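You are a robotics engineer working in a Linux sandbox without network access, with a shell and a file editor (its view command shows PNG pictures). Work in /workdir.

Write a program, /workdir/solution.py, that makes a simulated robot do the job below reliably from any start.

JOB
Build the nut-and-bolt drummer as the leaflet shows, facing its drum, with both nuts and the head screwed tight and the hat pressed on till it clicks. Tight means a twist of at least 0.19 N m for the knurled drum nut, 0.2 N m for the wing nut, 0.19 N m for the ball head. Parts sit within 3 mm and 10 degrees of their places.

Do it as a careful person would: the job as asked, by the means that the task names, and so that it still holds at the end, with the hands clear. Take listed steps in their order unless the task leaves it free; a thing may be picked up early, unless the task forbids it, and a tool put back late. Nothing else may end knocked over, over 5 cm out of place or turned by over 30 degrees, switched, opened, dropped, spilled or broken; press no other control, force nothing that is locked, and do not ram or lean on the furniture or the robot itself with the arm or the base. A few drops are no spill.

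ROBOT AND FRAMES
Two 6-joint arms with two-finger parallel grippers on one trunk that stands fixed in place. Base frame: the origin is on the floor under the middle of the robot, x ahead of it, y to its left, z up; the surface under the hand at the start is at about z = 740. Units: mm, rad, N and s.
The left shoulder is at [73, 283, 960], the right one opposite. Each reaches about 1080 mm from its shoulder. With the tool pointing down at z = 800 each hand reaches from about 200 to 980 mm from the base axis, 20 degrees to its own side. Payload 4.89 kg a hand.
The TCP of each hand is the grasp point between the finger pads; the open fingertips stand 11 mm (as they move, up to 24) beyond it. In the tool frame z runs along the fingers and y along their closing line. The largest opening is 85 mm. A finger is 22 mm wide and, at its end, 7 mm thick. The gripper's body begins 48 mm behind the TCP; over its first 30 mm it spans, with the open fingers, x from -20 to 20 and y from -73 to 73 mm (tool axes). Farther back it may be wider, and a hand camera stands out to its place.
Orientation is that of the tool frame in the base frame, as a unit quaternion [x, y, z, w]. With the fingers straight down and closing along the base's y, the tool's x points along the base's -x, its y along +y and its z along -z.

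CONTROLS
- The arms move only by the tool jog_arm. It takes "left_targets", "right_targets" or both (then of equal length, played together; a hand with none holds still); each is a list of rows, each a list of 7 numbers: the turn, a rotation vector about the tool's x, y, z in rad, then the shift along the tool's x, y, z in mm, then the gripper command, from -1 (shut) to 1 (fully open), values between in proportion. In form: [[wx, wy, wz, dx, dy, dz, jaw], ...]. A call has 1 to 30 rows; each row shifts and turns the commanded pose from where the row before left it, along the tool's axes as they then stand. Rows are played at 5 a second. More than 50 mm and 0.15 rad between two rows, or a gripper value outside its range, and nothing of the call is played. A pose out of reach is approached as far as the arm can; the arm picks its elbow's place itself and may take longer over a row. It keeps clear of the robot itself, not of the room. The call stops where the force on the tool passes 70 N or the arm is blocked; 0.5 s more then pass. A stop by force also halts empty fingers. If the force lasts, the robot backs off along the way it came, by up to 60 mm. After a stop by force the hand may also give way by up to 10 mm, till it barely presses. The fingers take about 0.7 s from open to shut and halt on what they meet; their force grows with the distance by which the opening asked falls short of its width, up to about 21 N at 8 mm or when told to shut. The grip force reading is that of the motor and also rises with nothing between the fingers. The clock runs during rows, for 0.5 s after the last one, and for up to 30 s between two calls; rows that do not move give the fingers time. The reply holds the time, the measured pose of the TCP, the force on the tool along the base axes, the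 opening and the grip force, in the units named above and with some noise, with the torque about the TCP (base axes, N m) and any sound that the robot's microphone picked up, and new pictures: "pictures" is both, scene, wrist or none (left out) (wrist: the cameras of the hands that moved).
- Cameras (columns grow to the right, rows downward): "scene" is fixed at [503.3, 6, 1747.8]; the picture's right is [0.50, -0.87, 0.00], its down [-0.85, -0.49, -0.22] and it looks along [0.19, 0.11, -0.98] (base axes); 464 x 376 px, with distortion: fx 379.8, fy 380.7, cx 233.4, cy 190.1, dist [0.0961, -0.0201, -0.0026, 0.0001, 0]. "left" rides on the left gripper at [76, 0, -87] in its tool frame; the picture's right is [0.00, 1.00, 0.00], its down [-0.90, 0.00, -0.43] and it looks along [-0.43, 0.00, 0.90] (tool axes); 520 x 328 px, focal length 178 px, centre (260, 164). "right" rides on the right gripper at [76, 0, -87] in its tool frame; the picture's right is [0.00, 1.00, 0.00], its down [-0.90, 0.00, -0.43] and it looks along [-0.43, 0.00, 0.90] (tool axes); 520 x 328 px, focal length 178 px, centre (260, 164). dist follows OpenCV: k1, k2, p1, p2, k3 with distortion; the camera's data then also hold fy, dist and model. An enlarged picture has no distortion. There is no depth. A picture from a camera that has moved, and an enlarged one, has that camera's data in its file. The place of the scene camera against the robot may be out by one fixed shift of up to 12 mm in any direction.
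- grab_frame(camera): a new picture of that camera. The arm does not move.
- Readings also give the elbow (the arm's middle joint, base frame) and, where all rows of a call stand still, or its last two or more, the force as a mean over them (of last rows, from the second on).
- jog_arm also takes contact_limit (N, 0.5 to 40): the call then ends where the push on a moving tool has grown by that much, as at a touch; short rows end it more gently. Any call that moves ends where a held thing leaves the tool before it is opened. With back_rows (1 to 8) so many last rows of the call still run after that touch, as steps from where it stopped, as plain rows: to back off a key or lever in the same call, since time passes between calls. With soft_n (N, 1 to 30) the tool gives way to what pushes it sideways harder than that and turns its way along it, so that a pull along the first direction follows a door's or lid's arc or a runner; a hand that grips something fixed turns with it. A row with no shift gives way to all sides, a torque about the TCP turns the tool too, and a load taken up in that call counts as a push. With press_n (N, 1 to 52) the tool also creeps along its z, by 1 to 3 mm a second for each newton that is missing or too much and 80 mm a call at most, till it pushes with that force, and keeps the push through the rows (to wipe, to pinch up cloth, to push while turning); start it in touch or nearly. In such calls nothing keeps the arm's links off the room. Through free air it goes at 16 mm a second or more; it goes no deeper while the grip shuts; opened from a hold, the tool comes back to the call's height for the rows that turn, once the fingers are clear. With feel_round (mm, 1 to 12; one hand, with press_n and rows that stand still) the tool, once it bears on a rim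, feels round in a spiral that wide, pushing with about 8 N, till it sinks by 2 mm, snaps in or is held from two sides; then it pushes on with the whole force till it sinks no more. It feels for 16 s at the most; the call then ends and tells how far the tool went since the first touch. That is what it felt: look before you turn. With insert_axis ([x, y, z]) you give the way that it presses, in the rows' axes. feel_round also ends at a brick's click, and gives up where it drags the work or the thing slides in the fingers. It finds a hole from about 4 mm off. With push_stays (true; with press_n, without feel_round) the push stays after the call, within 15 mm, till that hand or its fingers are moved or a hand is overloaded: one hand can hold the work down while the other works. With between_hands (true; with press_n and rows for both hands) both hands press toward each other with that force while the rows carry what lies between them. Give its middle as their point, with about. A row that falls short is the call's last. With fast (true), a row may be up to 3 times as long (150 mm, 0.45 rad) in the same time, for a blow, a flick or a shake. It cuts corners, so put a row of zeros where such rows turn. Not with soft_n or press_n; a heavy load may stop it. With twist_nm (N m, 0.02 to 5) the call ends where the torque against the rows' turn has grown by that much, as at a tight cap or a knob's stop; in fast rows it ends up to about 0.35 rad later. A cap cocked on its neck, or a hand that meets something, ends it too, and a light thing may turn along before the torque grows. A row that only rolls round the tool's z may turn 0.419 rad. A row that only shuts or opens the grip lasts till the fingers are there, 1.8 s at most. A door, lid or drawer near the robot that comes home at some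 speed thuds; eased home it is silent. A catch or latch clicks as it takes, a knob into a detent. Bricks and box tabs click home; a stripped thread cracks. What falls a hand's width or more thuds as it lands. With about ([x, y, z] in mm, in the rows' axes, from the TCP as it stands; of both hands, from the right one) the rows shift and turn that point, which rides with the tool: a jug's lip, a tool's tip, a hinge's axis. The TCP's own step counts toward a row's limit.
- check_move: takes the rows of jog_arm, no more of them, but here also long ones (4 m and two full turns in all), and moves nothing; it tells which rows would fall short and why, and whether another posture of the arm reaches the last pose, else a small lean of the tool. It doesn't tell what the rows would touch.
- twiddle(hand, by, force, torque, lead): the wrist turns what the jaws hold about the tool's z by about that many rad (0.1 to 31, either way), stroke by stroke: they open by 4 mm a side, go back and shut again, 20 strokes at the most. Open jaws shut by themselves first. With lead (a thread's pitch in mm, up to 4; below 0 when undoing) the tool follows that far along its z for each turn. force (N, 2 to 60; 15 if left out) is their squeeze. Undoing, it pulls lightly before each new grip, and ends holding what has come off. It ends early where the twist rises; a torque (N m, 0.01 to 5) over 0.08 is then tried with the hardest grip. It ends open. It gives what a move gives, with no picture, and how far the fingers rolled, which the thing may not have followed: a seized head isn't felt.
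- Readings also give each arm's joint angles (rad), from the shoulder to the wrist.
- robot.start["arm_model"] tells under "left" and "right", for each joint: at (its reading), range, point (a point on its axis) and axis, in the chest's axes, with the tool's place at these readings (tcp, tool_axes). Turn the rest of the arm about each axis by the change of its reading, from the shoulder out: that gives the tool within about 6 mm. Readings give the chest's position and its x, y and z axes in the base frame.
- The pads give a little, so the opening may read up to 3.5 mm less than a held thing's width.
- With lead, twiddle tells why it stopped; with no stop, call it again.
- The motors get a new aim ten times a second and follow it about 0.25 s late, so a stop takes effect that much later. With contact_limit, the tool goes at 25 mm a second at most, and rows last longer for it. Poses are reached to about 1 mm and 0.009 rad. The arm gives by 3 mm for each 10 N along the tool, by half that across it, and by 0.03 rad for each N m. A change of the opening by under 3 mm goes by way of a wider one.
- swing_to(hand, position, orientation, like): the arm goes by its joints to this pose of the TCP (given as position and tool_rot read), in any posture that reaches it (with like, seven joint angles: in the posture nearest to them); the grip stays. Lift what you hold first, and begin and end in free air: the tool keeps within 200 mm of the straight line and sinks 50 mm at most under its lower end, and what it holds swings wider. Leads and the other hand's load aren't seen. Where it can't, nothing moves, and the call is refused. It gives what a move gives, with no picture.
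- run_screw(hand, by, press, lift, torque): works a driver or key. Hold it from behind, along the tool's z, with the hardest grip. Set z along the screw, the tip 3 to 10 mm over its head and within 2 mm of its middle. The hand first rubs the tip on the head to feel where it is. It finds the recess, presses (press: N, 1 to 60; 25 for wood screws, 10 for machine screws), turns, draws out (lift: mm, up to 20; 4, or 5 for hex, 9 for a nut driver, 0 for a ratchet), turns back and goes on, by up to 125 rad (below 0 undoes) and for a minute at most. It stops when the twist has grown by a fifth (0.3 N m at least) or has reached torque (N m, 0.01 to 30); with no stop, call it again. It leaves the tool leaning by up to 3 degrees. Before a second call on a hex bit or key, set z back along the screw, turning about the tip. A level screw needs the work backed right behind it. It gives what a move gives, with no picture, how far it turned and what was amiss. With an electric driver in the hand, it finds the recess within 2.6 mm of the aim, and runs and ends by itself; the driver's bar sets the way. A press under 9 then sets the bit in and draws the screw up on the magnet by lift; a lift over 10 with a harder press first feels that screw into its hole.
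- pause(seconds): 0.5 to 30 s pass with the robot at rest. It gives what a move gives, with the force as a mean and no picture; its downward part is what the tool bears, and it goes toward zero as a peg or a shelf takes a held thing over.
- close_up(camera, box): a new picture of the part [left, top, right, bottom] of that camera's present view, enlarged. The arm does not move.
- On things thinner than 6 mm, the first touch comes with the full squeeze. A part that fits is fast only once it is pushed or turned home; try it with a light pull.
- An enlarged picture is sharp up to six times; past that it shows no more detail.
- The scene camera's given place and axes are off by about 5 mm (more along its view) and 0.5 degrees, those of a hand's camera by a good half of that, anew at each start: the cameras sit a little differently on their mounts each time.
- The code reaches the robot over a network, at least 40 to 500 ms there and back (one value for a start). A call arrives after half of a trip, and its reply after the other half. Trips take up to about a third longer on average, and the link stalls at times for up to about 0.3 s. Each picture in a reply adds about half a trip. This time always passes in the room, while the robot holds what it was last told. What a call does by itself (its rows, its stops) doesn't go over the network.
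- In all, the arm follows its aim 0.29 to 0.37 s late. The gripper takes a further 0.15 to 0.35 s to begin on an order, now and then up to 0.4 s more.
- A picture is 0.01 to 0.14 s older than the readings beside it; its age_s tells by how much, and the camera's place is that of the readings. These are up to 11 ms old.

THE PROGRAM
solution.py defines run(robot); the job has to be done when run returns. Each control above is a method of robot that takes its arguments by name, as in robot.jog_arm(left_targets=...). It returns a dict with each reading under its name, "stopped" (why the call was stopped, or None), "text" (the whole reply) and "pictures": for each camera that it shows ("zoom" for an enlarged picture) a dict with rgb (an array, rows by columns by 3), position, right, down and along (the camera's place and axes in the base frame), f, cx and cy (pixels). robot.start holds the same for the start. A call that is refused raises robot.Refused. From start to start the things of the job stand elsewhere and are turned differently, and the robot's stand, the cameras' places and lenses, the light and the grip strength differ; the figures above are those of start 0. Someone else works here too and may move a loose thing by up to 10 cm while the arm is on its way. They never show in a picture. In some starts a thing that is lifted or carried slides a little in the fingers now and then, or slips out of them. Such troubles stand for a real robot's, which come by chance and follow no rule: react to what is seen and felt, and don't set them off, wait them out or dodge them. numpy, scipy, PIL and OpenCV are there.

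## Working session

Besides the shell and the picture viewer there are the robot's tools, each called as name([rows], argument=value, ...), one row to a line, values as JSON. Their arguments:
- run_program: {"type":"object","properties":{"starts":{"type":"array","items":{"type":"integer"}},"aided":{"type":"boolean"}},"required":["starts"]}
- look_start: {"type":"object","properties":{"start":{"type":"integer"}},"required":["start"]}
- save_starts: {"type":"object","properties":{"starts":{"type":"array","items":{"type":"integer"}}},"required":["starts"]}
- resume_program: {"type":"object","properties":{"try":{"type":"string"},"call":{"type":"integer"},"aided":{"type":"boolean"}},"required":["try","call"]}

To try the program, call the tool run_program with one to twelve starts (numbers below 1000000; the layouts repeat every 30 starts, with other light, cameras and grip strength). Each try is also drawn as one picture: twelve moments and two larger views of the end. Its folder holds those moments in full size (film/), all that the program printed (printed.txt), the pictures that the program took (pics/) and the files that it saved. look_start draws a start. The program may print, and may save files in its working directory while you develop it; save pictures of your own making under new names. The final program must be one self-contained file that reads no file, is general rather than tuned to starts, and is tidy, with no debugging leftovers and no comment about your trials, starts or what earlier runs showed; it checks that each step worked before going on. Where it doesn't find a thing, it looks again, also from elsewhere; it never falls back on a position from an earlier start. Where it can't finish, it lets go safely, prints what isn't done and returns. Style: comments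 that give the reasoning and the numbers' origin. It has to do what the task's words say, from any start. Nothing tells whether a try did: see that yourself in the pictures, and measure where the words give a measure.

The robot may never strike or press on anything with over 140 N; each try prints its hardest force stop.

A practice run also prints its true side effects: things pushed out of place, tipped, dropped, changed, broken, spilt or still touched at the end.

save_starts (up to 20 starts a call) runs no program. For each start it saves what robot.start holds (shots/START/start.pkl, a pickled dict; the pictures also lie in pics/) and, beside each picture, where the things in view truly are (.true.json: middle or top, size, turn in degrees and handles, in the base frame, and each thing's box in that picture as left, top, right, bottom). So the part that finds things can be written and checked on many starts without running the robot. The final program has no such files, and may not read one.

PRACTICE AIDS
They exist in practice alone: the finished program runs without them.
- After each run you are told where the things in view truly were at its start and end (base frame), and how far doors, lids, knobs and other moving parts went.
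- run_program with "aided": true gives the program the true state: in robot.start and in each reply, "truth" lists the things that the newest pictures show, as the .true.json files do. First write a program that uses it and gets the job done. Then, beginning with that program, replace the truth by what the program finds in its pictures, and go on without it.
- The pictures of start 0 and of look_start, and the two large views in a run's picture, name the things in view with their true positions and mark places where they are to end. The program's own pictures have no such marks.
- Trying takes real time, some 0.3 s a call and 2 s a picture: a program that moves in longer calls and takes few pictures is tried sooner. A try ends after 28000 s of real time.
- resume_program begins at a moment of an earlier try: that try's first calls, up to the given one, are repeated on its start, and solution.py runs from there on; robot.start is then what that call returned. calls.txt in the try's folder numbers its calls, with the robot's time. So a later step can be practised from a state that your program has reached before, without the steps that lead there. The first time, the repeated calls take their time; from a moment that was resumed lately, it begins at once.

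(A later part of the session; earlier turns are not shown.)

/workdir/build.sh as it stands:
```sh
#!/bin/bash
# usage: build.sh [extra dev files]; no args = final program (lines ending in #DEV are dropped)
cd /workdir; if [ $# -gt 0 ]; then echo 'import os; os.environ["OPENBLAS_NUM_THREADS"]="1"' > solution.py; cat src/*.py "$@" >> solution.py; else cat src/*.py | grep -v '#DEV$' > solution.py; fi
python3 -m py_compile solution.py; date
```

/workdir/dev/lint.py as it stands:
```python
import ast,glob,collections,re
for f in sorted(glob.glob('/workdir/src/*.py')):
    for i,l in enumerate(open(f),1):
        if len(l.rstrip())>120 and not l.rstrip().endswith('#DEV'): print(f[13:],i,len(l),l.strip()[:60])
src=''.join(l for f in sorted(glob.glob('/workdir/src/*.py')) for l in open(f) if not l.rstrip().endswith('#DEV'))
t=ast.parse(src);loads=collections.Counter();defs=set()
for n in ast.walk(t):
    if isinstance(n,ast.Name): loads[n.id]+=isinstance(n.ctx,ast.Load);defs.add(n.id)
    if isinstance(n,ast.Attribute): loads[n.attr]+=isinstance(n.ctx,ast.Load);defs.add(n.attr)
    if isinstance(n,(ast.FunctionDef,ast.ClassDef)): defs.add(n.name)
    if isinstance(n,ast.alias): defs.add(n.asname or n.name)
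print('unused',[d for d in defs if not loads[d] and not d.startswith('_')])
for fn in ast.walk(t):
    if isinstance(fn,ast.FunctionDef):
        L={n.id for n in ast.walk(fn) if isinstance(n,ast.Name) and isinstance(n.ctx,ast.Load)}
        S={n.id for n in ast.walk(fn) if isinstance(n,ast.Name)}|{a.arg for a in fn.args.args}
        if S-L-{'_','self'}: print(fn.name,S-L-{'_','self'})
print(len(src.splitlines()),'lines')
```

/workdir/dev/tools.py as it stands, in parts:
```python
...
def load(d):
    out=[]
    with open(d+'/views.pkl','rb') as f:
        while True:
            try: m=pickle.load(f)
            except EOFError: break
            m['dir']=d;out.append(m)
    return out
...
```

```bash
cd /workdir && ./build.sh && cp solution.py bak/final_040.py && python3 dev/lint.py; grep -n -i -E "trial|earlier|layout|debug|truth|open\(|pickle|\blog\(|TODO|was found|showed|runs? [0-9]" solution.py; awk 'length>120' solution.py | wc -l; sed -n 60,110p src/a_geometry.py; cat src/d_vision.py src/d_z_search.py
```

```text
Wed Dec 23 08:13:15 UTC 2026
unused ['run']
2360 lines
760:    """Find the best pose within about reach mm of T by random trials that narrow down.
779:    # Trials are drawn so that the edges move about equally far whichever way the pose does.
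786:        trials = np.vstack([leaders, random.choice(leaders, 300) + size * random.normal(size=(300, 6)) @ spread])
787:        cells = ((trials / step).astype(np.float32) @ rates.T.astype(np.float32) + 25.5).clip(0, 50)
788:        leaders = trials[np.argsort(-smooth.take(starts + cells.astype(np.int32)).sum(1))[:8]]
801:    gx, gy = np.gradient(np.log(rgb + DARK) @ CONTRASTS, axis=(0, 1))
1304:    logs = np.log(rgb + 8)
1409:        gx, gy = np.gradient(np.log(rgb + DARK) @ CONTRASTS, axis=(0, 1))
0


def turn(rotvec):
    return pose(cv2.Rodrigues(np.asarray(rotvec, float))[0])


def inverse(T):
    return pose(T[:3, :3].T, -T[:3, :3].T @ T[:3, 3])


def apply(T, points):
    return np.asarray(points) @ T[:3, :3].T + T[:3, 3]


def rotvec_of(T):
    return Rotation.from_matrix(T[:3, :3]).as_rotvec()


def turn_about(point, rotvec):
    return shift(point) @ turn(rotvec) @ shift(-np.asarray(point))


def angle(a, b):
    return np.arccos(np.clip(dot(unit(a), unit(b)), -1, 1))


def square_to(v):
    """Some unit vector at right angles to v."""
    return unit(np.cross(v, X if abs(unit(v)[0]) < 0.8 else Y))


def swing(a, b):
    """The rotation vector of the shortest turn from direction a to direction b."""
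    axis = np.cross(unit(a), unit(b))
    return angle(a, b) * (unit(axis) if np.linalg.norm(axis) > 1e-9 else square_to(a))


def heading(azimuth, tilt=np.pi / 2):
    """The unit vector that leans from the vertical by tilt toward azimuth."""
    return np.array([np.cos(azimuth) * np.sin(tilt), np.sin(azimuth) * np.sin(tilt), np.cos(tilt)])


def sphere_points(n):
    """n directions spread evenly (a Fibonacci spiral)."""
    k = np.arange(n) + 0.5
    return heading(k * np.pi * (3 - 5 ** 0.5), np.arccos(1 - 2 * k / n)).T


def lattice(*axes):
    return np.stack(np.meshgrid(*axes, indexing="ij"), -1).reshape(-1, len(axes))


# ----------------------------------------------------------------------------
# Fitting shapes to pictures. The steel mirrors whatever it lies on, so its
# colour tells little; its edges, seen from several sides, fix its pose.
# ----------------------------------------------------------------------------

# Mixes relative changes of R, G and B into brightness and two colour contrasts.
# Colour counts more, because shadows change the brightness alone.
CONTRASTS = np.array([[1 / 3, 1.2, 0], [1 / 3, -1.2, 0.9], [1 / 3, 0, -0.9]], np.float32)
DARK = 20.0     # grey levels added before dividing, so that grain in the dark is no edge

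# A match is judged by its support: the share of the shape's edges that the pictures bear out.
SURE = 0.36         # wrong matches hardly ever reach this
LIKELY = 0.27       # the least of a right match from close by, in poor light or half hidden
FAINT = 0.2         # the same from one side, between the fingers
CHANCE = 0.16       # any shape fitted to any cluttered spot gets about this much


class View:
    """A picture with the pose of its camera and the things known to block its sight."""

    def __init__(self, picture, bias, correction, blockers):
        self.rgb = np.asarray(picture["rgb"], np.float32)
        axes = np.column_stack([picture[k] for k in ("right", "down", "along")])
        self.given = pose(Rotation.from_matrix(axes).as_matrix(), picture["position"] - bias)
        self.camera = self.given @ correction
        self.f = picture["f"]
        self.centre = np.array([picture["cx"], picture["cy"]]) - 0.5    # to array indices
        self.size = np.array(self.rgb.shape[1::-1])
        self.blockers = list(blockers)      # (shape, pose)
        self._blurred = {}

    @property
    def eye(self):
        return self.camera[:3, 3]

    def blurred(self, sigma):
        sigma = max(0.8, round(sigma * 2) / 2)
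        if sigma not in self._blurred:
            self._blurred[sigma] = cv2.GaussianBlur(self.rgb, (0, 0), sigma)
        return self._blurred[sigma]

    def project(self, points):
        """Pixels and depths of points."""
        q = (points - self.eye) @ self.camera[:3, :3]
        depth = np.maximum(q[..., 2], 1e-3)
        return self.centre + self.f * q[..., :2] / depth[..., None], depth

    def ground(self, pixels, z):
        """Where the rays through pixels meet the level z."""
        rays = np.c_[(pixels - self.centre) / self.f, np.ones(len(pixels))] @ self.camera[:3, :3].T
        return self.eye + rays * ((z - self.eye[2]) / np.minimum(rays[:, 2:], -1e-3))

    def shows(self, points):
        pixels, _ = self.project(points)
        shown = ((pixels > 2) & (pixels < self.size - 3)).all(1)
        for shape, T in self.blockers:
            back = inverse(T)
            shown[shown] = ~shape.hides(apply(back, points[shown]), apply(back, self.eye))
        return shown

    def trace(self, points, tangents, lengths):
        """For edge samples: pixel, normal in the picture, mm per pixel, length as seen."""
        pixels, depth = self.project(points)
        along = (self.project(points + 0.01 * tangents)[0] - pixels) * 100
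        scale = depth / self.f
        seen = lengths * np.linalg.norm(along, axis=-1) * scale
        return pixels, unit(along)[..., ::-1] * (1, -1), scale, seen

    def outline(self, shape, T):
        """The edge points of the shape at pose T that this view shows, and their trace."""
        rows = shape.edges(apply(inverse(T), self.eye))
        points = apply(T, rows[:, :3])
        shown = self.shows(points)
        return points[shown], *self.trace(points[shown], rows[shown, 3:6] @ T[:3, :3].T, rows[shown, 6])

    def contrast(self, pixels, normals, offsets, sigma):
        """The height of the step in the picture, as a share, at offsets along the normals."""
        step = offsets[1] - offsets[0]
        wider = np.r_[offsets[0] - step, offsets, offsets[-1] + step]
        where = (pixels[:, None] + normals[:, None] * wider[:, None]).astype(np.float32)
        colours = cv2.remap(self.blurred(sigma), where, None, cv2.INTER_LINEAR,
                            borderMode=cv2.BORDER_REPLICATE)
        slope = (colours[:, 2:] - colours[:, :-2]) / (colours.mean(1, keepdims=True) + DARK) @ CONTRASTS
        # A step blurred by s pixels has the slope 1 / (2.5 s); the lens adds about 1 pixel.
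        return np.sqrt(dot(slope, slope)) * (2.5 * np.hypot(sigma, 1) / (2 * step))

    def peaks(self, pixels, normals, offsets, sigma):
        """The step heights along the normals, and the trust that an edge lies at each offset."""
        height = self.contrast(pixels, normals, offsets, sigma)
        # Sharpening leaves a faint echo beside a strong edge; that is no edge.
        peak = (height >= cv2.dilate(height, np.ones((1, 3)))) & (height > 0.5 * cv2.dilate(height, np.ones((1, 9))))
        peak[:, [0, -1]] = False
        return height, peak * height ** 2 / (height ** 2 + np.float32(0.15 ** 2))

    def nearest_edges(self, pixels, normals, reach):
        """For each sample the way (pixels) to the likeliest edge in reach, and the trust in it."""
        step = max(0.7, reach / 8)
        half = max(4, int(round(reach / step)))
        offsets = np.arange(-half, half + 1) * step
        height, trust = self.peaks(pixels, normals, offsets, min(0.8 * step, 3))
        top = np.argmax(trust * np.exp(-0.5 * (offsets / (0.6 * half * step)) ** 2), 1).clip(1)
        row = np.arange(len(top))
        left, mid, right = (height[row, top + k] for k in (-1, 0, 1))
        between = 0.5 * (left - right) / np.minimum(left - 2 * mid + right, -1e-6)
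        return offsets[top] + step * np.clip(between, -0.5, 0.5), trust[row, top]

    def across(self, pixels, normals):
        """The directions in space that move edge points along their normals in the picture."""
        return np.c_[normals, -dot(normals, pixels - self.centre) / self.f] @ self.camera[:3, :3].T

    def misfit(self, shape, T, reach):
        """Edge points, the direction and way (mm) each should move, its length and its trust."""
        points, pixels, normals, scale, seen = self.outline(shape, T)
        if not len(points):
            return points, points, seen, seen, seen
        reach = max(reach, 2.5 * scale.mean())
        way, trust = self.nearest_edges(pixels, normals, reach / scale.mean())
        way = way * scale
        return points, self.across(pixels, normals), way, seen, trust / (1 + (way / (0.3 * reach)) ** 2)


def support(shape, T, views, telling=lambda points, across, eye: True):
    """The share of the shape's edges that the views bear out; only telling points can count."""
    borne, length = 0, 10       # the 10 mm keep a glimpse from counting as proof
    for view in views:
        points, across, _, seen, trust = view.misfit(shape, T, 0.8)
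        borne, length = borne + seen @ (trust * telling(points, across, view.eye)), length + seen.sum()
    return borne / length


def best(matches):
    """Of pairs (score, pose), the one with the highest score."""
    return max(matches, key=lambda match: match[0])


def moved(T, centre, twist):
    """The pose T after a turn about centre and a shift."""
    return shift(twist[3:]) @ turn_about(centre, twist[:3]) @ T


def fit(shape, T, views, reaches=(1.2, 0.9, 0.7, 0.6), prior=None):
    """Move the shape from pose T until its edges lie on the nearest ones in the views.

    Each round looks for edges within its reach (mm). A prior (pose, 6 x 6
    stiffness for turn and shift of the middle) pulls toward that pose.
    """
    damping = np.diag([0.3 * shape.radius ** 2] * 3 + [1.0] * 3) * 0.3
    for reach in reaches:
        middle = apply(T, shape.middle)
        A, b = damping.copy(), np.zeros(6)
        for view in views:
            points, across, way, seen, trust = view.misfit(shape, T, reach)
            J = np.c_[np.cross(points - middle, across), across]
            A += J.T * (seen * trust) @ J
            b += J.T * (seen * trust) @ way
        if prior is not None:
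            wanted, stiffness = prior
            A += stiffness
            b += stiffness @ np.r_[rotvec_of(wanted @ inverse(T)), apply(wanted, shape.middle) - middle]
        T = moved(T, middle, np.linalg.solve(A, b))
    return T


def stiffness(turns, shifts):
    """The prior for a pose that is known to within these turns and shifts along the base axes."""
    return np.diag(0.3 / np.r_[turns * np.ones(3), shifts * np.ones(3)] ** 2)


STANDING = stiffness(np.array([0.005, 0.005, 5]) * DEG, np.array([10, 10, 0.01]))   # it can only slide
ON_A_POST = stiffness(np.array([3, 3, 10]) * DEG, np.array([0.7, 0.7, 3]))


def fit_camera(shape, T, views, correction, reaches):
    """As fit(), but the camera's seat on its mount is an unknown as well."""
    for reach in reaches:
        A, b = np.diag([2e4, 2e4, 100, .1, .1, .1] + [3e3] * 3 + [.1] * 3), np.zeros(12)    # damping
        for view in views:
            view.camera = view.given @ correction
            points, across, way, seen, trust = view.misfit(shape, T, reach)
            axes = view.camera[:3, :3]
            J = np.c_[np.cross(points - T[:3, 3], across), across,
                      -np.cross(points - view.eye, across) @ axes, -across @ axes]
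            A += J.T * (seen * trust) @ J
            b += J.T * (seen * trust) @ way
        step = np.linalg.solve(A, b)
        T, correction = moved(T, T[:3, 3], step[:6]), correction @ shift(step[9:]) @ turn(step[6:9])
    return T, correction


def shake(shape, T, views, reach):
    """Find the best pose within about reach mm of T by random trials that narrow down.

    Gleams and shadows run beside the true edges, and fit() alone would cling to them.
    """
    middle, step = apply(T, shape.middle), 0.08 * reach
    offsets = np.arange(-25, 26) * step
    rates, trusts = [], []
    for view in views:
        points, pixels, normals, scale, seen = view.outline(shape, T)
        if len(points):
            across = view.across(pixels, normals) * (scale.mean() / scale)[:, None]
            rates.append(np.c_[np.cross(points - middle, across), across])
            trusts.append(view.peaks(pixels, normals, offsets / scale.mean(), 0.6 * step / scale.mean())[1]
                          * seen[:, None].astype(np.float32))
    if not rates:
        return T
    rates, trusts = np.vstack(rates), np.vstack(trusts)
    every = len(rates) // 500 + 1
    rates, trusts = rates[::every], trusts[::every]
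    # Trials are drawn so that the edges move about equally far whichever way the pose does.
    stiff = rates.T @ rates / len(rates) + 0.03 * np.diag([0.3 * shape.radius ** 2] * 3 + [1.0] * 3)
    spread = np.linalg.inv(np.linalg.cholesky(stiff))
    random, leaders = np.random.default_rng(0), np.zeros((1, 6))
    starts = np.arange(len(rates), dtype=np.int32) * len(offsets)
    for size in 0.3 * reach * 0.72 ** np.arange(8):
        smooth = cv2.GaussianBlur(trusts, (0, 1), max(0.9, 0.6 * size / step))
        trials = np.vstack([leaders, random.choice(leaders, 300) + size * random.normal(size=(300, 6)) @ spread])
        cells = ((trials / step).astype(np.float32) @ rates.T.astype(np.float32) + 25.5).clip(0, 50)
        leaders = trials[np.argsort(-smooth.take(starts + cells.astype(np.int32)).sum(1))[:8]]
    return moved(T, middle, leaders[0])


SLOPES = 8      # edge directions told apart in the coarse searches


def slope_of(tangents):
    return np.rint(np.arctan2(tangents[..., 1], tangents[..., 0]) / np.pi * SLOPES).astype(int) % SLOPES


def edges_by_slope(rgb, spread):
    """For each direction (in array axes), how clearly such an edge runs within about spread pixels."""
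    gx, gy = np.gradient(np.log(rgb + DARK) @ CONTRASTS, axis=(0, 1))
    strength = dot(gx, gx) + dot(gy, gy)
    maps = []
    for slope in np.arange(SLOPES) * np.pi / SLOPES:
        across = gy * np.float32(np.cos(slope)) - gx * np.float32(np.sin(slope))
        clear = (dot(across, across) / (strength + 1e-9)) ** 4 * strength / (strength + 0.05 ** 2)
        maps.append(cv2.GaussianBlur(cv2.dilate(clear, np.ones((spread + 1,) * 2)), (0, 0), 0.4 * spread))
    # Where edges run every way, as on the spring or in print, any shape would match.
    return np.array(maps) - 0.7 * np.mean(maps, 0)


def slide(shape, T, view, reach, yaws, step=4.0):
    """Find a shape that stands as at T, but up to reach mm aside and turned by one of the yaws."""
    maps = edges_by_slope(view.blurred(0.8), 2)
    shifts = lattice(*[np.arange(-reach, reach + 1, step)] * 2, [0])
    found = []
    for yaw in yaws:
        turned = turn_about(T[:3, 3], Z * yaw) @ T
        points, _, normals, _, _ = view.outline(shape, turned)
        some = slice(None, None, len(points) // 150 + 1)
        pixels = np.rint(view.project(points[some] + shifts[:, None])[0].clip(0, view.size - 1)).astype(int)
        match = maps[slope_of(normals[some] * (1, -1)), pixels[..., 1], pixels[..., 0]].sum(1) \
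            / (pixels.shape[1] + 1)
        found.append((match.max(), shift(shifts[match.argmax()]) @ turned))
    return best(found)[1]


class Stencils:
    """A shape's edges from all sides and at all rolls, to find it in any pose without a guess.

    The stencils are coarse, as they only have to bring the shape within reach of fit().
    """

    TURNS = 30      # steps in a full turn
    HALF = 14       # cells from the shape's middle to its farthest point
    SLACK = 12      # cells by which the middle may lie off the place that is searched
    POINTS = 64     # edge points in a stencil

    def __init__(self, shape, fold, distance=290):
        self.shape, self.cell = shape, shape.radius / (self.HALF - 0.6)
        self.step = 2 * np.pi / self.TURNS
        self.counts = np.array([self.TURNS // (fold or self.TURNS), self.TURNS // 2, self.TURNS])
        # Euler angles of the camera in the shape's frame: azimuth, polar angle, roll.
        self.cameras = Rotation.from_euler("ZYZ", (lattice(*map(range, self.counts)) + 0.5) * self.step)
        columns, width = [], 2 * self.HALF + 1
        for rolled in self.cameras.as_matrix().reshape(-1, self.TURNS, 3, 3):
            rows = shape.edges(shape.middle + distance * rolled[0, :, 2])
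            length = np.cumsum(rows[:, 6] * np.linalg.norm(rows[:, 3:6] @ rolled[0, :, :2], axis=1))
            rows = rows[np.searchsorted(length, (np.arange(self.POINTS) + 0.5) / self.POINTS * length[-1])]
            points, tangents = (rows[:, :3] - shape.middle) @ rolled, rows[:, 3:6] @ rolled
            cells = np.rint(points[..., :2] / (1 - points[..., 2:] / distance) / self.cell) + self.HALF
            columns.append(((slope_of(tangents) * width + cells[..., 0]) * width + cells[..., 1]).astype(np.int32))
        columns = np.concatenate(columns).ravel()
        self.matrix = csr_matrix((np.full(len(columns), 1 / self.POINTS, np.float32), columns,
                                  np.arange(0, len(columns) + 1, self.POINTS)),
                                 shape=(len(self.cameras), SLOPES * width ** 2))

    def edge_maps(self, view, frame, fine=4):
        """For each edge direction, how clearly such an edge runs near each cell of the frame's plane."""
        n = (2 * (self.HALF + self.SLACK) + 1) * fine
        ticks = (np.arange(n) - (n - 1) / 2) * self.cell / fine
        pixels, depth = view.project(apply(frame, lattice(ticks, ticks, [0])))
        patch = cv2.remap(view.blurred(0.8 * self.cell / fine * view.f / depth.mean()),
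                          pixels.reshape(n, n, 2).astype(np.float32), None, cv2.INTER_LINEAR,
                          borderMode=cv2.BORDER_REPLICATE)
        return np.array([cv2.resize(edges, (n // fine,) * 2, interpolation=cv2.INTER_AREA)
                         for edges in edges_by_slope(patch, fine)])

    def guesses(self, views, place, floors, count):
        """The likeliest poses near place, as (match, pose), no two of them alike.

        floors are the lowest and the highest level that the shape could rest on there.
        """
        offsets = lattice(*[np.arange(-self.SLACK, self.SLACK + 1.0)] * 3)
        offsets = offsets[np.linalg.norm(offsets, axis=1) <= self.SLACK]
        frames = [shift(place) @ turn(swing(Z, view.eye - place)) for view in views]
        matches, cells = [], []
        for view, frame in zip(views, frames):
            windows = np.lib.stride_tricks.sliding_window_view(
                self.edge_maps(view, frame), (2 * self.SLACK + 1,) * 2, (1, 2))
            match = self.matrix @ windows.reshape(self.matrix.shape[1], -1)
            # Each stencil in the first view stands for an orientation, and so for one in this view.
            angles = (self.cameras * Rotation.from_matrix((inverse(frames[0]) @ frame)[:3, :3])).as_euler("ZYZ")
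            matches.append(match[np.ravel_multi_index((angles // self.step).astype(int).T, self.counts, "wrap")])
            cells.append((np.rint(offsets @ frame[:3, :2]).astype(int) + self.SLACK) @ (2 * self.SLACK + 1, 1))
        hopeful = np.argsort(-sum(match.max(1) for match in matches))[:300]
        total = sum(match[hopeful][:, cell] for match, cell in zip(matches, cells)) / len(views)
        turns = frames[0][:3, :3] @ self.cameras[hopeful].inv().as_matrix()
        lowest = (turns[:, 2] @ (self.shape.corners - self.shape.middle).T).min(1)[:, None] \
            + place[2] + self.cell * offsets[:, 2]
        total -= 0.025 * (abs(lowest - lowest.clip(*floors)) - 1 - self.cell).clip(0, 4)
        found = []
        for k in np.argsort(-total.max(1)):
            T = pose(turns[k], place + self.cell * offsets[total[k].argmax()]) @ shift(-self.shape.middle)
            if not any(self.alike(T, other) for _, other in found):
                found.append((total[k].max(), T))
                if len(found) == count:
                    break
        return found

    def alike(self, a, b):
        change = inverse(a) @ b
        period = self.counts[0] * self.step
        spin = (np.arctan2(change[1, 0], change[0, 0]) + period / 2) % period - period / 2
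        return max(angle(change[:3, 2], Z), abs(spin)) < 1.7 * self.step \
            and np.linalg.norm(apply(change, self.shape.middle) - self.shape.middle) < 3 * self.cell
```

```bash
cd /workdir && sed -i 's/by random trials that narrow down/by random draws that narrow down/; s/# Trials are drawn so that/# Poses are drawn so that/; s/\btrials\b/draws/g' src/d_vision.py && ./build.sh && cp solution.py bak/final_040.py && cp src/* bak/src040/ && python3 dev/lint.py; grep -n -i -E "trial|\bdraws\b" solution.py
```

```text
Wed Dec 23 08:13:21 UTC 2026
unused ['run']
2360 lines
760:    """Find the best pose within about reach mm of T by random draws that narrow down.
786:        draws = np.vstack([leaders, random.choice(leaders, 300) + size * random.normal(size=(300, 6)) @ spread])
787:        cells = ((draws / step).astype(np.float32) @ rates.T.astype(np.float32) + 25.5).clip(0, 50)
788:        leaders = draws[np.argsort(-smooth.take(starts + cells.astype(np.int32)).sum(1))[:8]]
2320:            # Each grip draws the loose base along a little; aiming toward where it stood keeps it there.
```

run_program(starts=[25,26,27,28,29])

```text
start 25: the program ran to its end; ended at 1695 s after 1005 calls; force stops 0; side effects: none; picture: runs/041_start25/film.png
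truly, at the start (base frame, mm): copper drum middle [583.0, -219.0, 758.0], turned -101.0 degrees; drum skin middle [670.0, -205.0, 764.0], turned -90.0 degrees; cymbal tube middle [750.0, -120.0, 786.0], turned -90.0 degrees; cymbal middle [755.0, -205.0, 765.0], turned -90.0 degrees; long stool nut middle [714.0, -88.0, 765.0], turned 173.0 degrees; leg piece middle [593.0, 291.0, 753.0], turned -164.0 degrees; body spring middle [768.0, -12.0, 770.0], turned 36.0 degrees; arm piece middle [681.0, 225.0, 757.0], turned 81.0 degrees; knurled drum nut middle [792.0, -71.0, 758.0], turned -49.0 degrees; wing nut middle [720.0, 149.0, 760.0], turned 96.0 degrees; ball head middle [577.0, 118.0, 756.0], turned -154.0 degrees; hat middle [791.0, 91.0, 758.0], turned 35.0 degrees; drummer base middle [695.0, 30.0, 804.0], turned -90.0 degrees; folded blue t-shirt middle [720.0, -428.0, 771.0], turned -89.0 degrees; green work mat middle [740.0, 30.0, 767.0], turned -90.0 degrees; folded blue t-shirt middle [728.0, -423.0, 750.0], turned -91.0 degrees
truly, at the end (base frame, mm): copper drum middle [697.0, 18.0, 777.0], turned -149.0 degrees; drum skin middle [697.0, 18.0, 796.0], turned -135.0 degrees; cymbal tube middle [698.0, -30.0, 794.0], turned -135.0 degrees; cymbal middle [698.0, -31.0, 828.0], turned -90.0 degrees; long stool nut middle [697.0, 84.0, 773.0], turned -91.0 degrees; leg piece middle [698.0, 70.0, 780.0], turned -90.0 degrees; body spring middle [698.0, 84.0, 818.0], turned 41.0 degrees; arm piece middle [697.0, 62.0, 827.0], turned -93.0 degrees; knurled drum nut middle [697.0, 18.0, 805.0], turned 30.0 degrees; wing nut middle [697.0, -30.0, 840.0], turned 61.0 degrees; ball head middle [697.0, 85.0, 865.0], turned 161.0 degrees; hat middle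 [697.0, 85.0, 882.0], turned 90.0 degrees; folded blue t-shirt middle [720.0, -428.0, 771.0], turned -89.0 degrees; red t-shirt middle [737.0, 497.0, 779.0], its own corners (two of the hem, then the upper outer ends) [[763.0, 436.0, 745.0], [716.0, 487.0, 745.0], [749.0, 604.0, 745.0], [778.0, 521.0, 745.0]], the middle of its top edge [756.0, 512.0, 823.0], 17% lying open; white basket middle [725.0, 515.0, 770.0], turned -90.0 degrees; folded blue t-shirt middle [728.0, -423.0, 750.0], turned -91.0 degrees
copper drum: in place (+0.5 mm from its seat, 0 degrees askew)
drum skin: in place (+0.2 mm from its seat, 0 degrees askew)
knurled drum nut: in place (+0.1 mm from its seat, tight at 0.29 N m)
cymbal tube: in place (+0.3 mm from its seat, 0 degrees askew)
cymbal: in place (+0.5 mm from its seat, 1 degrees askew)
wing nut: in place (-0.1 mm from its seat, tight at 0.30 N m)
long stool nut: the right hand was stopped in row 8 (right hand): the held thing left the tool; looking again
long stool nut: in place (+0.2 mm from its seat, 0 degrees askew)
leg piece: in place (+1.1 mm from its seat, 3 degrees askew)
body spring: in place (+1.4 mm from its seat, 0 degrees askew)
arm piece: in place (+0.4 mm from its seat, 2 degrees askew)
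ball head: in place (+0.6 mm from its seat, tight at 0.29 N m)
hat: in place (+1.0 mm from its seat, 0 degrees askew, clicked)
The drummer is built.

start 26: the program ran to its end; ended at 1985 s after 1258 calls; force stops 0; side effects: none; picture: runs/041_start26/film.png
truly, at the start (base frame, mm): copper drum middle [446.0, -57.0, 758.0], turned -151.0 degrees; drum skin middle [520.0, -155.0, 764.0], turned -90.0 degrees; cymbal tube middle [600.0, -70.0, 786.0], turned -90.0 degrees; cymbal middle [605.0, -155.0, 765.0], turned -90.0 degrees; long stool nut middle [646.0, 60.0, 765.0], turned -42.0 degrees; leg piece middle [610.0, 384.0, 752.0], turned -160.0 degrees; body spring middle [700.0, 196.0, 770.0], turned 56.0 degrees; arm piece middle [461.0, 337.0, 756.0], turned -1.0 degrees; knurled drum nut middle [443.0, -216.0, 747.0], turned -3.0 degrees; wing nut middle [727.0, 78.0, 746.0], turned -77.0 degrees; ball head middle [455.0, 150.0, 756.0], turned 42.0 degrees; hat middle [456.0, 95.0, 754.0], turned 71.0 degrees; drummer base middle [545.0, 80.0, 804.0], turned -90.0 degrees; green work mat middle [590.0, 80.0, 767.0], turned -90.0 degrees; folded blue t-shirt middle [570.0, -378.0, 771.0], turned -89.0 degrees; drummer leaflet middle [862.0, 63.0, 873.0], turned -91.0 degrees
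truly, at the end (base frame, mm): copper drum middle [547.0, 68.0, 777.0], turned 165.0 degrees; drum skin middle [547.0, 69.0, 796.0], turned -135.0 degrees; cymbal tube middle [548.0, 20.0, 794.0], turned -134.0 degrees; cymbal middle [548.0, 20.0, 828.0], turned -89.0 degrees; long stool nut middle [546.0, 136.0, 773.0], turned -29.0 degrees; leg piece middle [546.0, 120.0, 780.0], turned -89.0 degrees; body spring middle [545.0, 135.0, 818.0], turned 67.0 degrees; arm piece middle [546.0, 113.0, 827.0], turned -89.0 degrees; knurled drum nut middle [547.0, 69.0, 805.0], turned 25.0 degrees; wing nut middle [548.0, 21.0, 840.0], turned 11.0 degrees; ball head middle [546.0, 135.0, 865.0], turned 69.0 degrees; hat middle [546.0, 135.0, 882.0], turned 92.0 degrees; red t-shirt middle [587.0, 547.0, 779.0], its own corners (two of the hem, then the upper outer ends) [[613.0, 486.0, 745.0], [566.0, 537.0, 745.0], [599.0, 654.0, 745.0], [628.0, 571.0, 745.0]], the middle of its top edge [606.0, 562.0, 823.0], 17% lying open; folded blue t-shirt middle [570.0, -378.0, 771.0], turned -89.0 degrees; white basket middle [575.0, 565.0, 770.0], turned -90.0 degrees; folded blue t-shirt middle [578.0, -373.0, 750.0], turned -91.0 degrees
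copper drum: in place (+0.4 mm from its seat, 0 degrees askew)
drum skin: in place (+0.0 mm from its seat, 0 degrees askew)
knurled drum nut: in place (+0.1 mm from its seat, tight at 0.29 N m)
cymbal tube: in place (+0.3 mm from its seat, 0 degrees askew)
cymbal: in place (+0.5 mm from its seat, 1 degrees askew)
wing nut: in place (-0.1 mm from its seat, tight at 0.30 N m)
long stool nut: in place (+0.1 mm from its seat, 0 degrees askew)
leg piece: in place (+0.6 mm from its seat, 2 degrees askew)
body spring: in place (+0.6 mm from its seat, 0 degrees askew)
arm piece: the right hand falls short; looking again
arm piece: the right hand falls short; looking again
arm piece: the right hand falls short; looking again
arm piece: in place (+0.1 mm from its seat, 4 degrees askew)
ball head: in place (+0.2 mm from its seat, tight at 0.29 N m)
hat: in place (+0.6 mm from its seat, 0 degrees askew, clicked)
The drummer is built.

start 27: the program ran to its end; ended at 1413 s after 969 calls; force stops 0; side effects: none; picture: runs/041_start27/film.png
truly, at the start (base frame, mm): copper drum middle [526.0, -62.0, 758.0], turned 59.0 degrees; drum skin middle [620.0, -255.0, 764.0], turned -90.0 degrees; cymbal tube middle [700.0, -170.0, 786.0], turned -90.0 degrees; cymbal middle [705.0, -255.0, 765.0], turned -90.0 degrees; long stool nut middle [534.0, 255.0, 754.0], turned -134.0 degrees; leg piece middle [668.0, 207.0, 759.0], turned -115.0 degrees; body spring middle [776.0, 181.0, 770.0], turned 64.0 degrees; arm piece middle [525.0, 119.0, 746.0], turned 96.0 degrees; knurled drum nut middle [613.0, -196.0, 758.0], turned -174.0 degrees; wing nut middle [718.0, -12.0, 760.0], turned -113.0 degrees; ball head middle [765.0, 252.0, 767.0], turned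 -52.0 degrees; hat middle [736.0, -64.0, 758.0], turned 95.0 degrees; folded blue t-shirt middle [670.0, -478.0, 771.0], turned -89.0 degrees; folded blue t-shirt middle [678.0, -473.0, 750.0], turned -91.0 degrees; drummer base middle [645.0, -20.0, 804.0], turned -90.0 degrees; red t-shirt middle [687.0, 447.0, 779.0], its own corners (two of the hem, then the upper outer ends) [[713.0, 386.0, 745.0], [666.0, 437.0, 745.0], [699.0, 554.0, 745.0], [728.0, 471.0, 745.0]], the middle of its top edge [706.0, 462.0, 823.0], 17% lying open
truly, at the end (base frame, mm): copper drum middle [646.0, -32.0, 777.0], turned 103.0 degrees; drum skin middle [646.0, -32.0, 796.0], turned -137.0 degrees; cymbal tube middle [645.0, -79.0, 794.0], turned -151.0 degrees; cymbal middle [645.0, -79.0, 828.0], turned -91.0 degrees; long stool nut middle [648.0, 35.0, 773.0], turned -150.0 degrees; leg piece middle [647.0, 20.0, 780.0], turned -91.0 degrees; body spring middle [647.0, 36.0, 818.0], turned 45.0 degrees; arm piece middle [647.0, 13.0, 827.0], turned -91.0 degrees; knurled drum nut middle [646.0, -32.0, 805.0], turned -107.0 degrees; wing nut middle [645.0, -80.0, 840.0], turned -118.0 degrees; ball head middle [647.0, 35.0, 865.0], turned -57.0 degrees; hat middle [647.0, 35.0, 882.0], turned 89.0 degrees; folded blue t-shirt middle [670.0, -478.0, 771.0], turned -89.0 degrees; red t-shirt middle [687.0, 447.0, 779.0], its own corners (two of the hem, then the upper outer ends) [[713.0, 386.0, 745.0], [666.0, 437.0, 745.0], [699.0, 554.0, 745.0], [728.0, 471.0, 745.0]], the middle of its top edge [706.0, 462.0, 823.0], 17% lying open; white basket middle [675.0, 465.0, 770.0], turned -90.0 degrees; folded blue t-shirt middle [678.0, -473.0, 750.0], turned -91.0 degrees
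copper drum: in place (+0.0 mm from its seat, 0 degrees askew)
drum skin: in place (-0.1 mm from its seat, 0 degrees askew)
knurled drum nut: in place (+0.1 mm from its seat, tight at 0.29 N m)
cymbal tube: in place (-0.2 mm from its seat, 0 degrees askew)
cymbal: in place (+0.3 mm from its seat, 0 degrees askew)
wing nut: in place (-0.2 mm from its seat, tight at 0.30 N m)
long stool nut: in place (-0.0 mm from its seat, 0 degrees askew)
leg piece: in place (-0.3 mm from its seat, 3 degrees askew)
body spring: it no longer lies where it was measured; looking again
body spring: in place (-0.1 mm from its seat, 1 degrees askew)
arm piece: in place (-1.2 mm from its seat, 4 degrees askew)
ball head: in place (-0.8 mm from its seat, tight at 0.29 N m)
hat: in place (+0.2 mm from its seat, 1 degrees askew, clicked)
The drummer is built.

start 28: the program ran to its end; ended at 1748 s after 1214 calls; force stops 0; side effects: none; picture: runs/041_start28/film.png
truly, at the start (base frame, mm): copper drum middle [700.0, -190.0, 769.0], turned 77.0 degrees; drum skin middle [670.0, -305.0, 764.0], turned -90.0 degrees; cymbal tube middle [750.0, -220.0, 786.0], turned -90.0 degrees; cymbal middle [755.0, -305.0, 765.0], turned -90.0 degrees; long stool nut middle [830.0, 136.0, 765.0], turned 107.0 degrees; leg piece middle [583.0, -71.0, 757.0], turned 159.0 degrees; body spring middle [889.0, -124.0, 749.0], turned -91.0 degrees; arm piece middle [612.0, 189.0, 752.0], turned 131.0 degrees; knurled drum nut middle [797.0, 12.0, 758.0], turned 78.0 degrees; wing nut middle [861.0, -192.0, 760.0], turned -64.0 degrees; ball head middle [841.0, 71.0, 767.0], turned -175.0 degrees; hat middle [681.0, 68.0, 758.0], turned 9.0 degrees; drummer base middle [695.0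, -70.0, 804.0], turned -90.0 degrees; folded blue t-shirt middle [720.0, -528.0, 771.0], turned -89.0 degrees; folded blue t-shirt middle [729.0, -523.0, 750.0], turned -91.0 degrees; green work mat middle [740.0, -70.0, 767.0], turned -90.0 degrees
truly, at the end (base frame, mm): copper drum middle [697.0, -81.0, 777.0], turned 152.0 degrees; drum skin middle [696.0, -81.0, 796.0], turned -44.0 degrees; cymbal tube middle [697.0, -130.0, 794.0], turned -153.0 degrees; cymbal middle [697.0, -129.0, 828.0], turned -89.0 degrees; long stool nut middle [695.0, -14.0, 773.0], turned 32.0 degrees; leg piece middle [695.0, -29.0, 780.0], turned -89.0 degrees; body spring middle [695.0, -14.0, 818.0], turned -81.0 degrees; arm piece middle [695.0, -37.0, 827.0], turned -89.0 degrees; knurled drum nut middle [696.0, -81.0, 805.0], turned 142.0 degrees; wing nut middle [698.0, -129.0, 840.0], turned 55.0 degrees; ball head middle [695.0, -14.0, 865.0], turned -154.0 degrees; hat middle [695.0, -14.0, 882.0], turned 31.0 degrees; folded blue t-shirt middle [720.0, -528.0, 771.0], turned -89.0 degrees; red t-shirt middle [737.0, 397.0, 779.0], its own corners (two of the hem, then the upper outer ends) [[763.0, 337.0, 745.0], [716.0, 387.0, 745.0], [749.0, 504.0, 745.0], [777.0, 421.0, 745.0]], the middle of its top edge [756.0, 413.0, 823.0], 17% lying open; white basket middle [725.0, 415.0, 770.0], turned -90.0 degrees; folded blue t-shirt middle [729.0, -523.0, 750.0], turned -91.0 degrees
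copper drum: in place (-0.1 mm from its seat, 0 degrees askew)
drum skin: in place (+0.1 mm from its seat, 0 degrees askew)
knurled drum nut: in place (-0.2 mm from its seat, tight at 0.29 N m)
cymbal tube: in place (+0.0 mm from its seat, 0 degrees askew)
cymbal: in place (+0.4 mm from its seat, 0 degrees askew)
wing nut: in place (-0.5 mm from its seat, tight at 0.30 N m)
long stool nut: in place (+0.0 mm from its seat, 0 degrees askew)
leg piece: in place (+0.4 mm from its seat, 3 degrees askew)
body spring: in place (-1.4 mm from its seat, 1 degrees askew)
arm piece: in place (+0.1 mm from its seat, 5 degrees askew)
ball head: in place (-0.0 mm from its seat, tight at 0.29 N m)
hat: in place (+0.9 mm from its seat, 0 degrees askew, clicked)
The drummer is built.

start 29: the program ran to its end; ended at 1495 s after 1010 calls; force stops 0; side effects: none; picture: runs/041_start29/film.png
truly, at the start (base frame, mm): copper drum middle [600.0, 14.0, 764.0], turned 19.0 degrees; drum skin middle [670.0, -305.0, 764.0], turned -90.0 degrees; cymbal tube middle [750.0, -220.0, 786.0], turned -90.0 degrees; cymbal middle [755.0, -305.0, 765.0], turned -90.0 degrees; long stool nut middle [765.0, -176.0, 765.0], turned 3.0 degrees; leg piece middle [717.0, 218.0, 754.0], turned -89.0 degrees; body spring middle [576.0, -144.0, 759.0], turned -52.0 degrees; arm piece middle [844.0, 129.0, 757.0], turned 94.0 degrees; knurled drum nut middle [846.0, 3.0, 758.0], turned 159.0 degrees; wing nut middle [761.0, -367.0, 760.0], turned -68.0 degrees; ball head middle [761.0, 28.0, 767.0], turned -172.0 degrees; hat middle [704.0, -215.0, 758.0], turned 166.0 degrees; drummer base middle [695.0, -70.0, 804.0], turned -90.0 degrees; folded blue t-shirt middle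 [720.0, -528.0, 771.0], turned -89.0 degrees; green work mat middle [740.0, -70.0, 767.0], turned -90.0 degrees; folded blue t-shirt middle [729.0, -523.0, 750.0], turned -91.0 degrees
truly, at the end (base frame, mm): copper drum middle [696.0, -82.0, 777.0], turned -57.0 degrees; drum skin middle [696.0, -83.0, 796.0], turned -91.0 degrees; cymbal tube middle [696.0, -130.0, 794.0], turned 6.0 degrees; cymbal middle [696.0, -131.0, 828.0], turned -90.0 degrees; long stool nut middle [696.0, -15.0, 773.0], turned 30.0 degrees; leg piece middle [696.0, -31.0, 780.0], turned -90.0 degrees; body spring middle [696.0, -15.0, 818.0], turned -67.0 degrees; arm piece middle [696.0, -38.0, 827.0], turned -90.0 degrees; knurled drum nut middle [696.0, -83.0, 805.0], turned 164.0 degrees; wing nut middle [696.0, -131.0, 840.0], turned 55.0 degrees; ball head middle [696.0, -16.0, 865.0], turned -105.0 degrees; hat middle [696.0, -16.0, 882.0], turned -150.0 degrees; folded blue t-shirt middle [720.0, -528.0, 771.0], turned -89.0 degrees; red t-shirt middle [737.0, 397.0, 779.0], its own corners (two of the hem, then the upper outer ends) [[763.0, 337.0, 745.0], [716.0, 387.0, 745.0], [749.0, 504.0, 745.0], [777.0, 421.0, 745.0]], the middle of its top edge [756.0, 413.0, 823.0], 17% lying open; white basket middle [725.0, 415.0, 770.0], turned -90.0 degrees; folded blue t-shirt middle [729.0, -523.0, 750.0], turned -91.0 degrees
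copper drum: in place (-0.5 mm from its seat, 0 degrees askew)
drum skin: in place (-0.6 mm from its seat, 0 degrees askew)
knurled drum nut: in place (-0.8 mm from its seat, tight at 0.29 N m)
cymbal tube: in place (-0.7 mm from its seat, 0 degrees askew)
cymbal: in place (+0.4 mm from its seat, 0 degrees askew)
wing nut: in place (-0.3 mm from its seat, tight at 0.30 N m)
long stool nut: in place (-0.0 mm from its seat, 0 degrees askew)
leg piece: in place (+0.1 mm from its seat, 2 degrees askew)
body spring: in place (-0.3 mm from its seat, 1 degrees askew)
arm piece: in place (+0.2 mm from its seat, 6 degrees askew)
ball head: in place (-0.3 mm from its seat, tight at 0.29 N m)
hat: in place (+0.3 mm from its seat, 0 degrees askew, clicked)
The drummer is built.
```

```bash
cd /workdir; python3 - <<'E'
import json,glob,numpy as np
np.set_printoptions(precision=2,suppress=True,linewidth=200)
for run,lo,hi in (('041_start26',.76,.90),):
    F=sorted(glob.glob(f'runs/{run}/pics/*.json'),key=lambda x:int(x.split('/')[-1].split('_')[0]))
    print(run,len(F))
    for f in F[int(lo*len(F)):int(hi*len(F))]:
        d=json.load(open(f));p=np.array(d['position']);
        a=np.array(d['along'])+np.array(d['right'])*(d.get('width',520)/2-d['cx'])/d['f']+np.array(d['down'])*(d.get('height',328)/2-d['cy'])/d['f']
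        print(f.split('/')[-1],p.round(),(p+a*(760-p[2])/a[2]).round()[:2],round(d['f']))
E
grep -i -B1 -A1 "short" runs/030_start46/calls.log | cut -c1-420 | head -20; grep -c -i "short" runs/0[34]*/calls.log | grep -v ":0"
```

```text
041_start26 539
938_zoom.json [558. 272. 923.] [608. 382.] 678
940_zoom.json [558. 496. 923.] [607. 384.] 531
942_zoom.json [601. 385. 964.] [609. 384.] 637
945_zoom.json [558. 280. 875.] [610. 380.] 642
951_zoom.json [488.  44. 861.] [ 517. -121.] 534
958_zoom.json [ 458. -195.  932.] [511. -76.] 558
960_zoom.json [461.  32. 933.] [508. -89.] 538
962_zoom.json [498. -84. 973.] [510. -83.] 645
965_zoom.json [ 459. -200.  861.] [518. -76.] 586
970_zoom.json [ 542.  178. 1007.] [548.  58.] 505
972_zoom.json [543. 182. 986.] [548.  65.] 504
973_zoom.json [543. 182. 986.] [547.  49.] 346
974_zoom.json [543. 182. 986.] [545. 108.] 772
982_zoom.json [543. 182. 978.] [548.  68.] 504
983_zoom.json [543. 182. 978.] [548.  69.] 504
984_zoom.json [543. 182. 978.] [547.  47.] 331
985_zoom.json [543. 182. 978.] [545. 106.] 723
992_zoom.json [543. 183. 968.] [549.  73.] 504
1000_zoom.json [411.  25. 897.] [580. 141.] 527
1001_zoom.json [411.  25. 897.] [566.  90.] 287
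1002_zoom.json [411.  25. 897.] [661. 157.] 474
1004_zoom.json [413. 212. 896.] [569. 102.] 742
1005_zoom.json [413. 212. 896.] [570.  67.] 370
1006_zoom.json [413. 212. 896.] [631.  92.] 493
1008_zoom.json [651.  87. 941.] [705. 205.] 823
1010_zoom.json [646. 306. 940.] [703. 187.] 1024
1012_zoom.json [688. 195. 984.] [701. 197.] 960
1015_zoom.json [624. 201. 894.] [710. 195.] 830
1020_zoom.json [466. 133. 995.] [657. 139.] 696
1022_zoom.json [470. 130. 980.] [647. 135.] 698
1023_zoom.json [470. 130. 980.] [561.  58.] 549
1024_zoom.json [470. 130. 980.] [579. 136.] 701
1032_zoom.json [468. 130. 971.] [640. 136.] 697
1033_zoom.json [468. 130. 971.] [641. 135.] 697
1034_zoom.json [468. 130. 971.] [565.  55.] 522
1035_zoom.json [468. 130. 971.] [582. 135.] 656
1043_zoom.json [468. 131. 961.] [633. 136.] 697
1051_zoom.json [410.  40. 935.] [617. 182.] 1068
1052_zoom.json [410.  40. 935.] [576.  82.] 492
1053_zoom.json [410.  40. 935.] [613. 190.] 587
1055_zoom.json [411. 227. 934.] [615.  85.] 1068
1056_zoom.json [411. 227. 934.] [592.  40.] 523
1057_zoom.json [411. 227. 934.] [613.  75.] 595
1060_zoom.json [411. 221. 924.] [454. 351.] 465
1062_zoom.json [387. 372. 952.] [458. 345.] 558
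1064_zoom.json [451. 335. 966.] [460. 343.] 558
1073_zoom.json [409. 225. 926.] [453. 351.] 474
1075_zoom.json [386. 369. 950.] [458. 345.] 547
1077_zoom.json [449. 336. 966.] [460. 344.] 563
1086_zoom.json [410. 224. 926.] [454. 350.] 478
1088_zoom.json [389. 369. 947.] [457. 345.] 538
1090_zoom.json [449. 338. 965.] [460. 344.] 562
1102_zoom.json [410. 227. 926.] [458. 343.] 498
1104_zoom.json [409. 448. 924.] [457. 340.] 562
1106_zoom.json [452. 337. 968.] [458. 338.] 575
1109_zoom.json [481. 412. 881.] [464. 337.] 474
1114_zoom.json [514.  -9. 890.] [ 518. -103.] 372
1122_zoom.json [ 458. -193.  935.] [511. -71.] 499
1124_zoom.json [460.  31. 936.] [508. -94.] 484
1126_zoom.json [499. -81. 976.] [509. -81.] 572
1129_zoom.json [ 373. -131.  801.] [520. -78.] 500
1134_zoom.json [571. -91. 941.] [536. -91.] 408
1142_zoom.json [ 488. -202.  959.] [547. -61.] 503
1144_zoom.json [488.  19. 958.] [ 545. -120.] 484
1146_zoom.json [ 529.  -89. 1000.] [540. -92.] 575
1149_zoom.json [567. -48. 904.] [571. -91.] 499
1154_zoom.json [499.  52. 978.] [595. 165.] 414
1156_zoom.json [502.  52. 961.] [586. 152.] 415
1157_zoom.json [502.  52. 961.] [580.  85.] 308
1158_zoom.json [502.  52. 961.] [567. 167.] 525
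1161_zoom.json [503.  55. 955.] [583. 147.] 417
1162_zoom.json [503.  55. 955.] [582. 147.] 419
1163_zoom.json [503.  55. 955.] [582.  84.] 298
1164_zoom.json [503.  55. 955.] [567. 169.] 506
1168_zoom.json [503.  54. 952.] [581. 145.] 419
1169_zoom.json [503.  54. 952.] [583.  84.] 294
```

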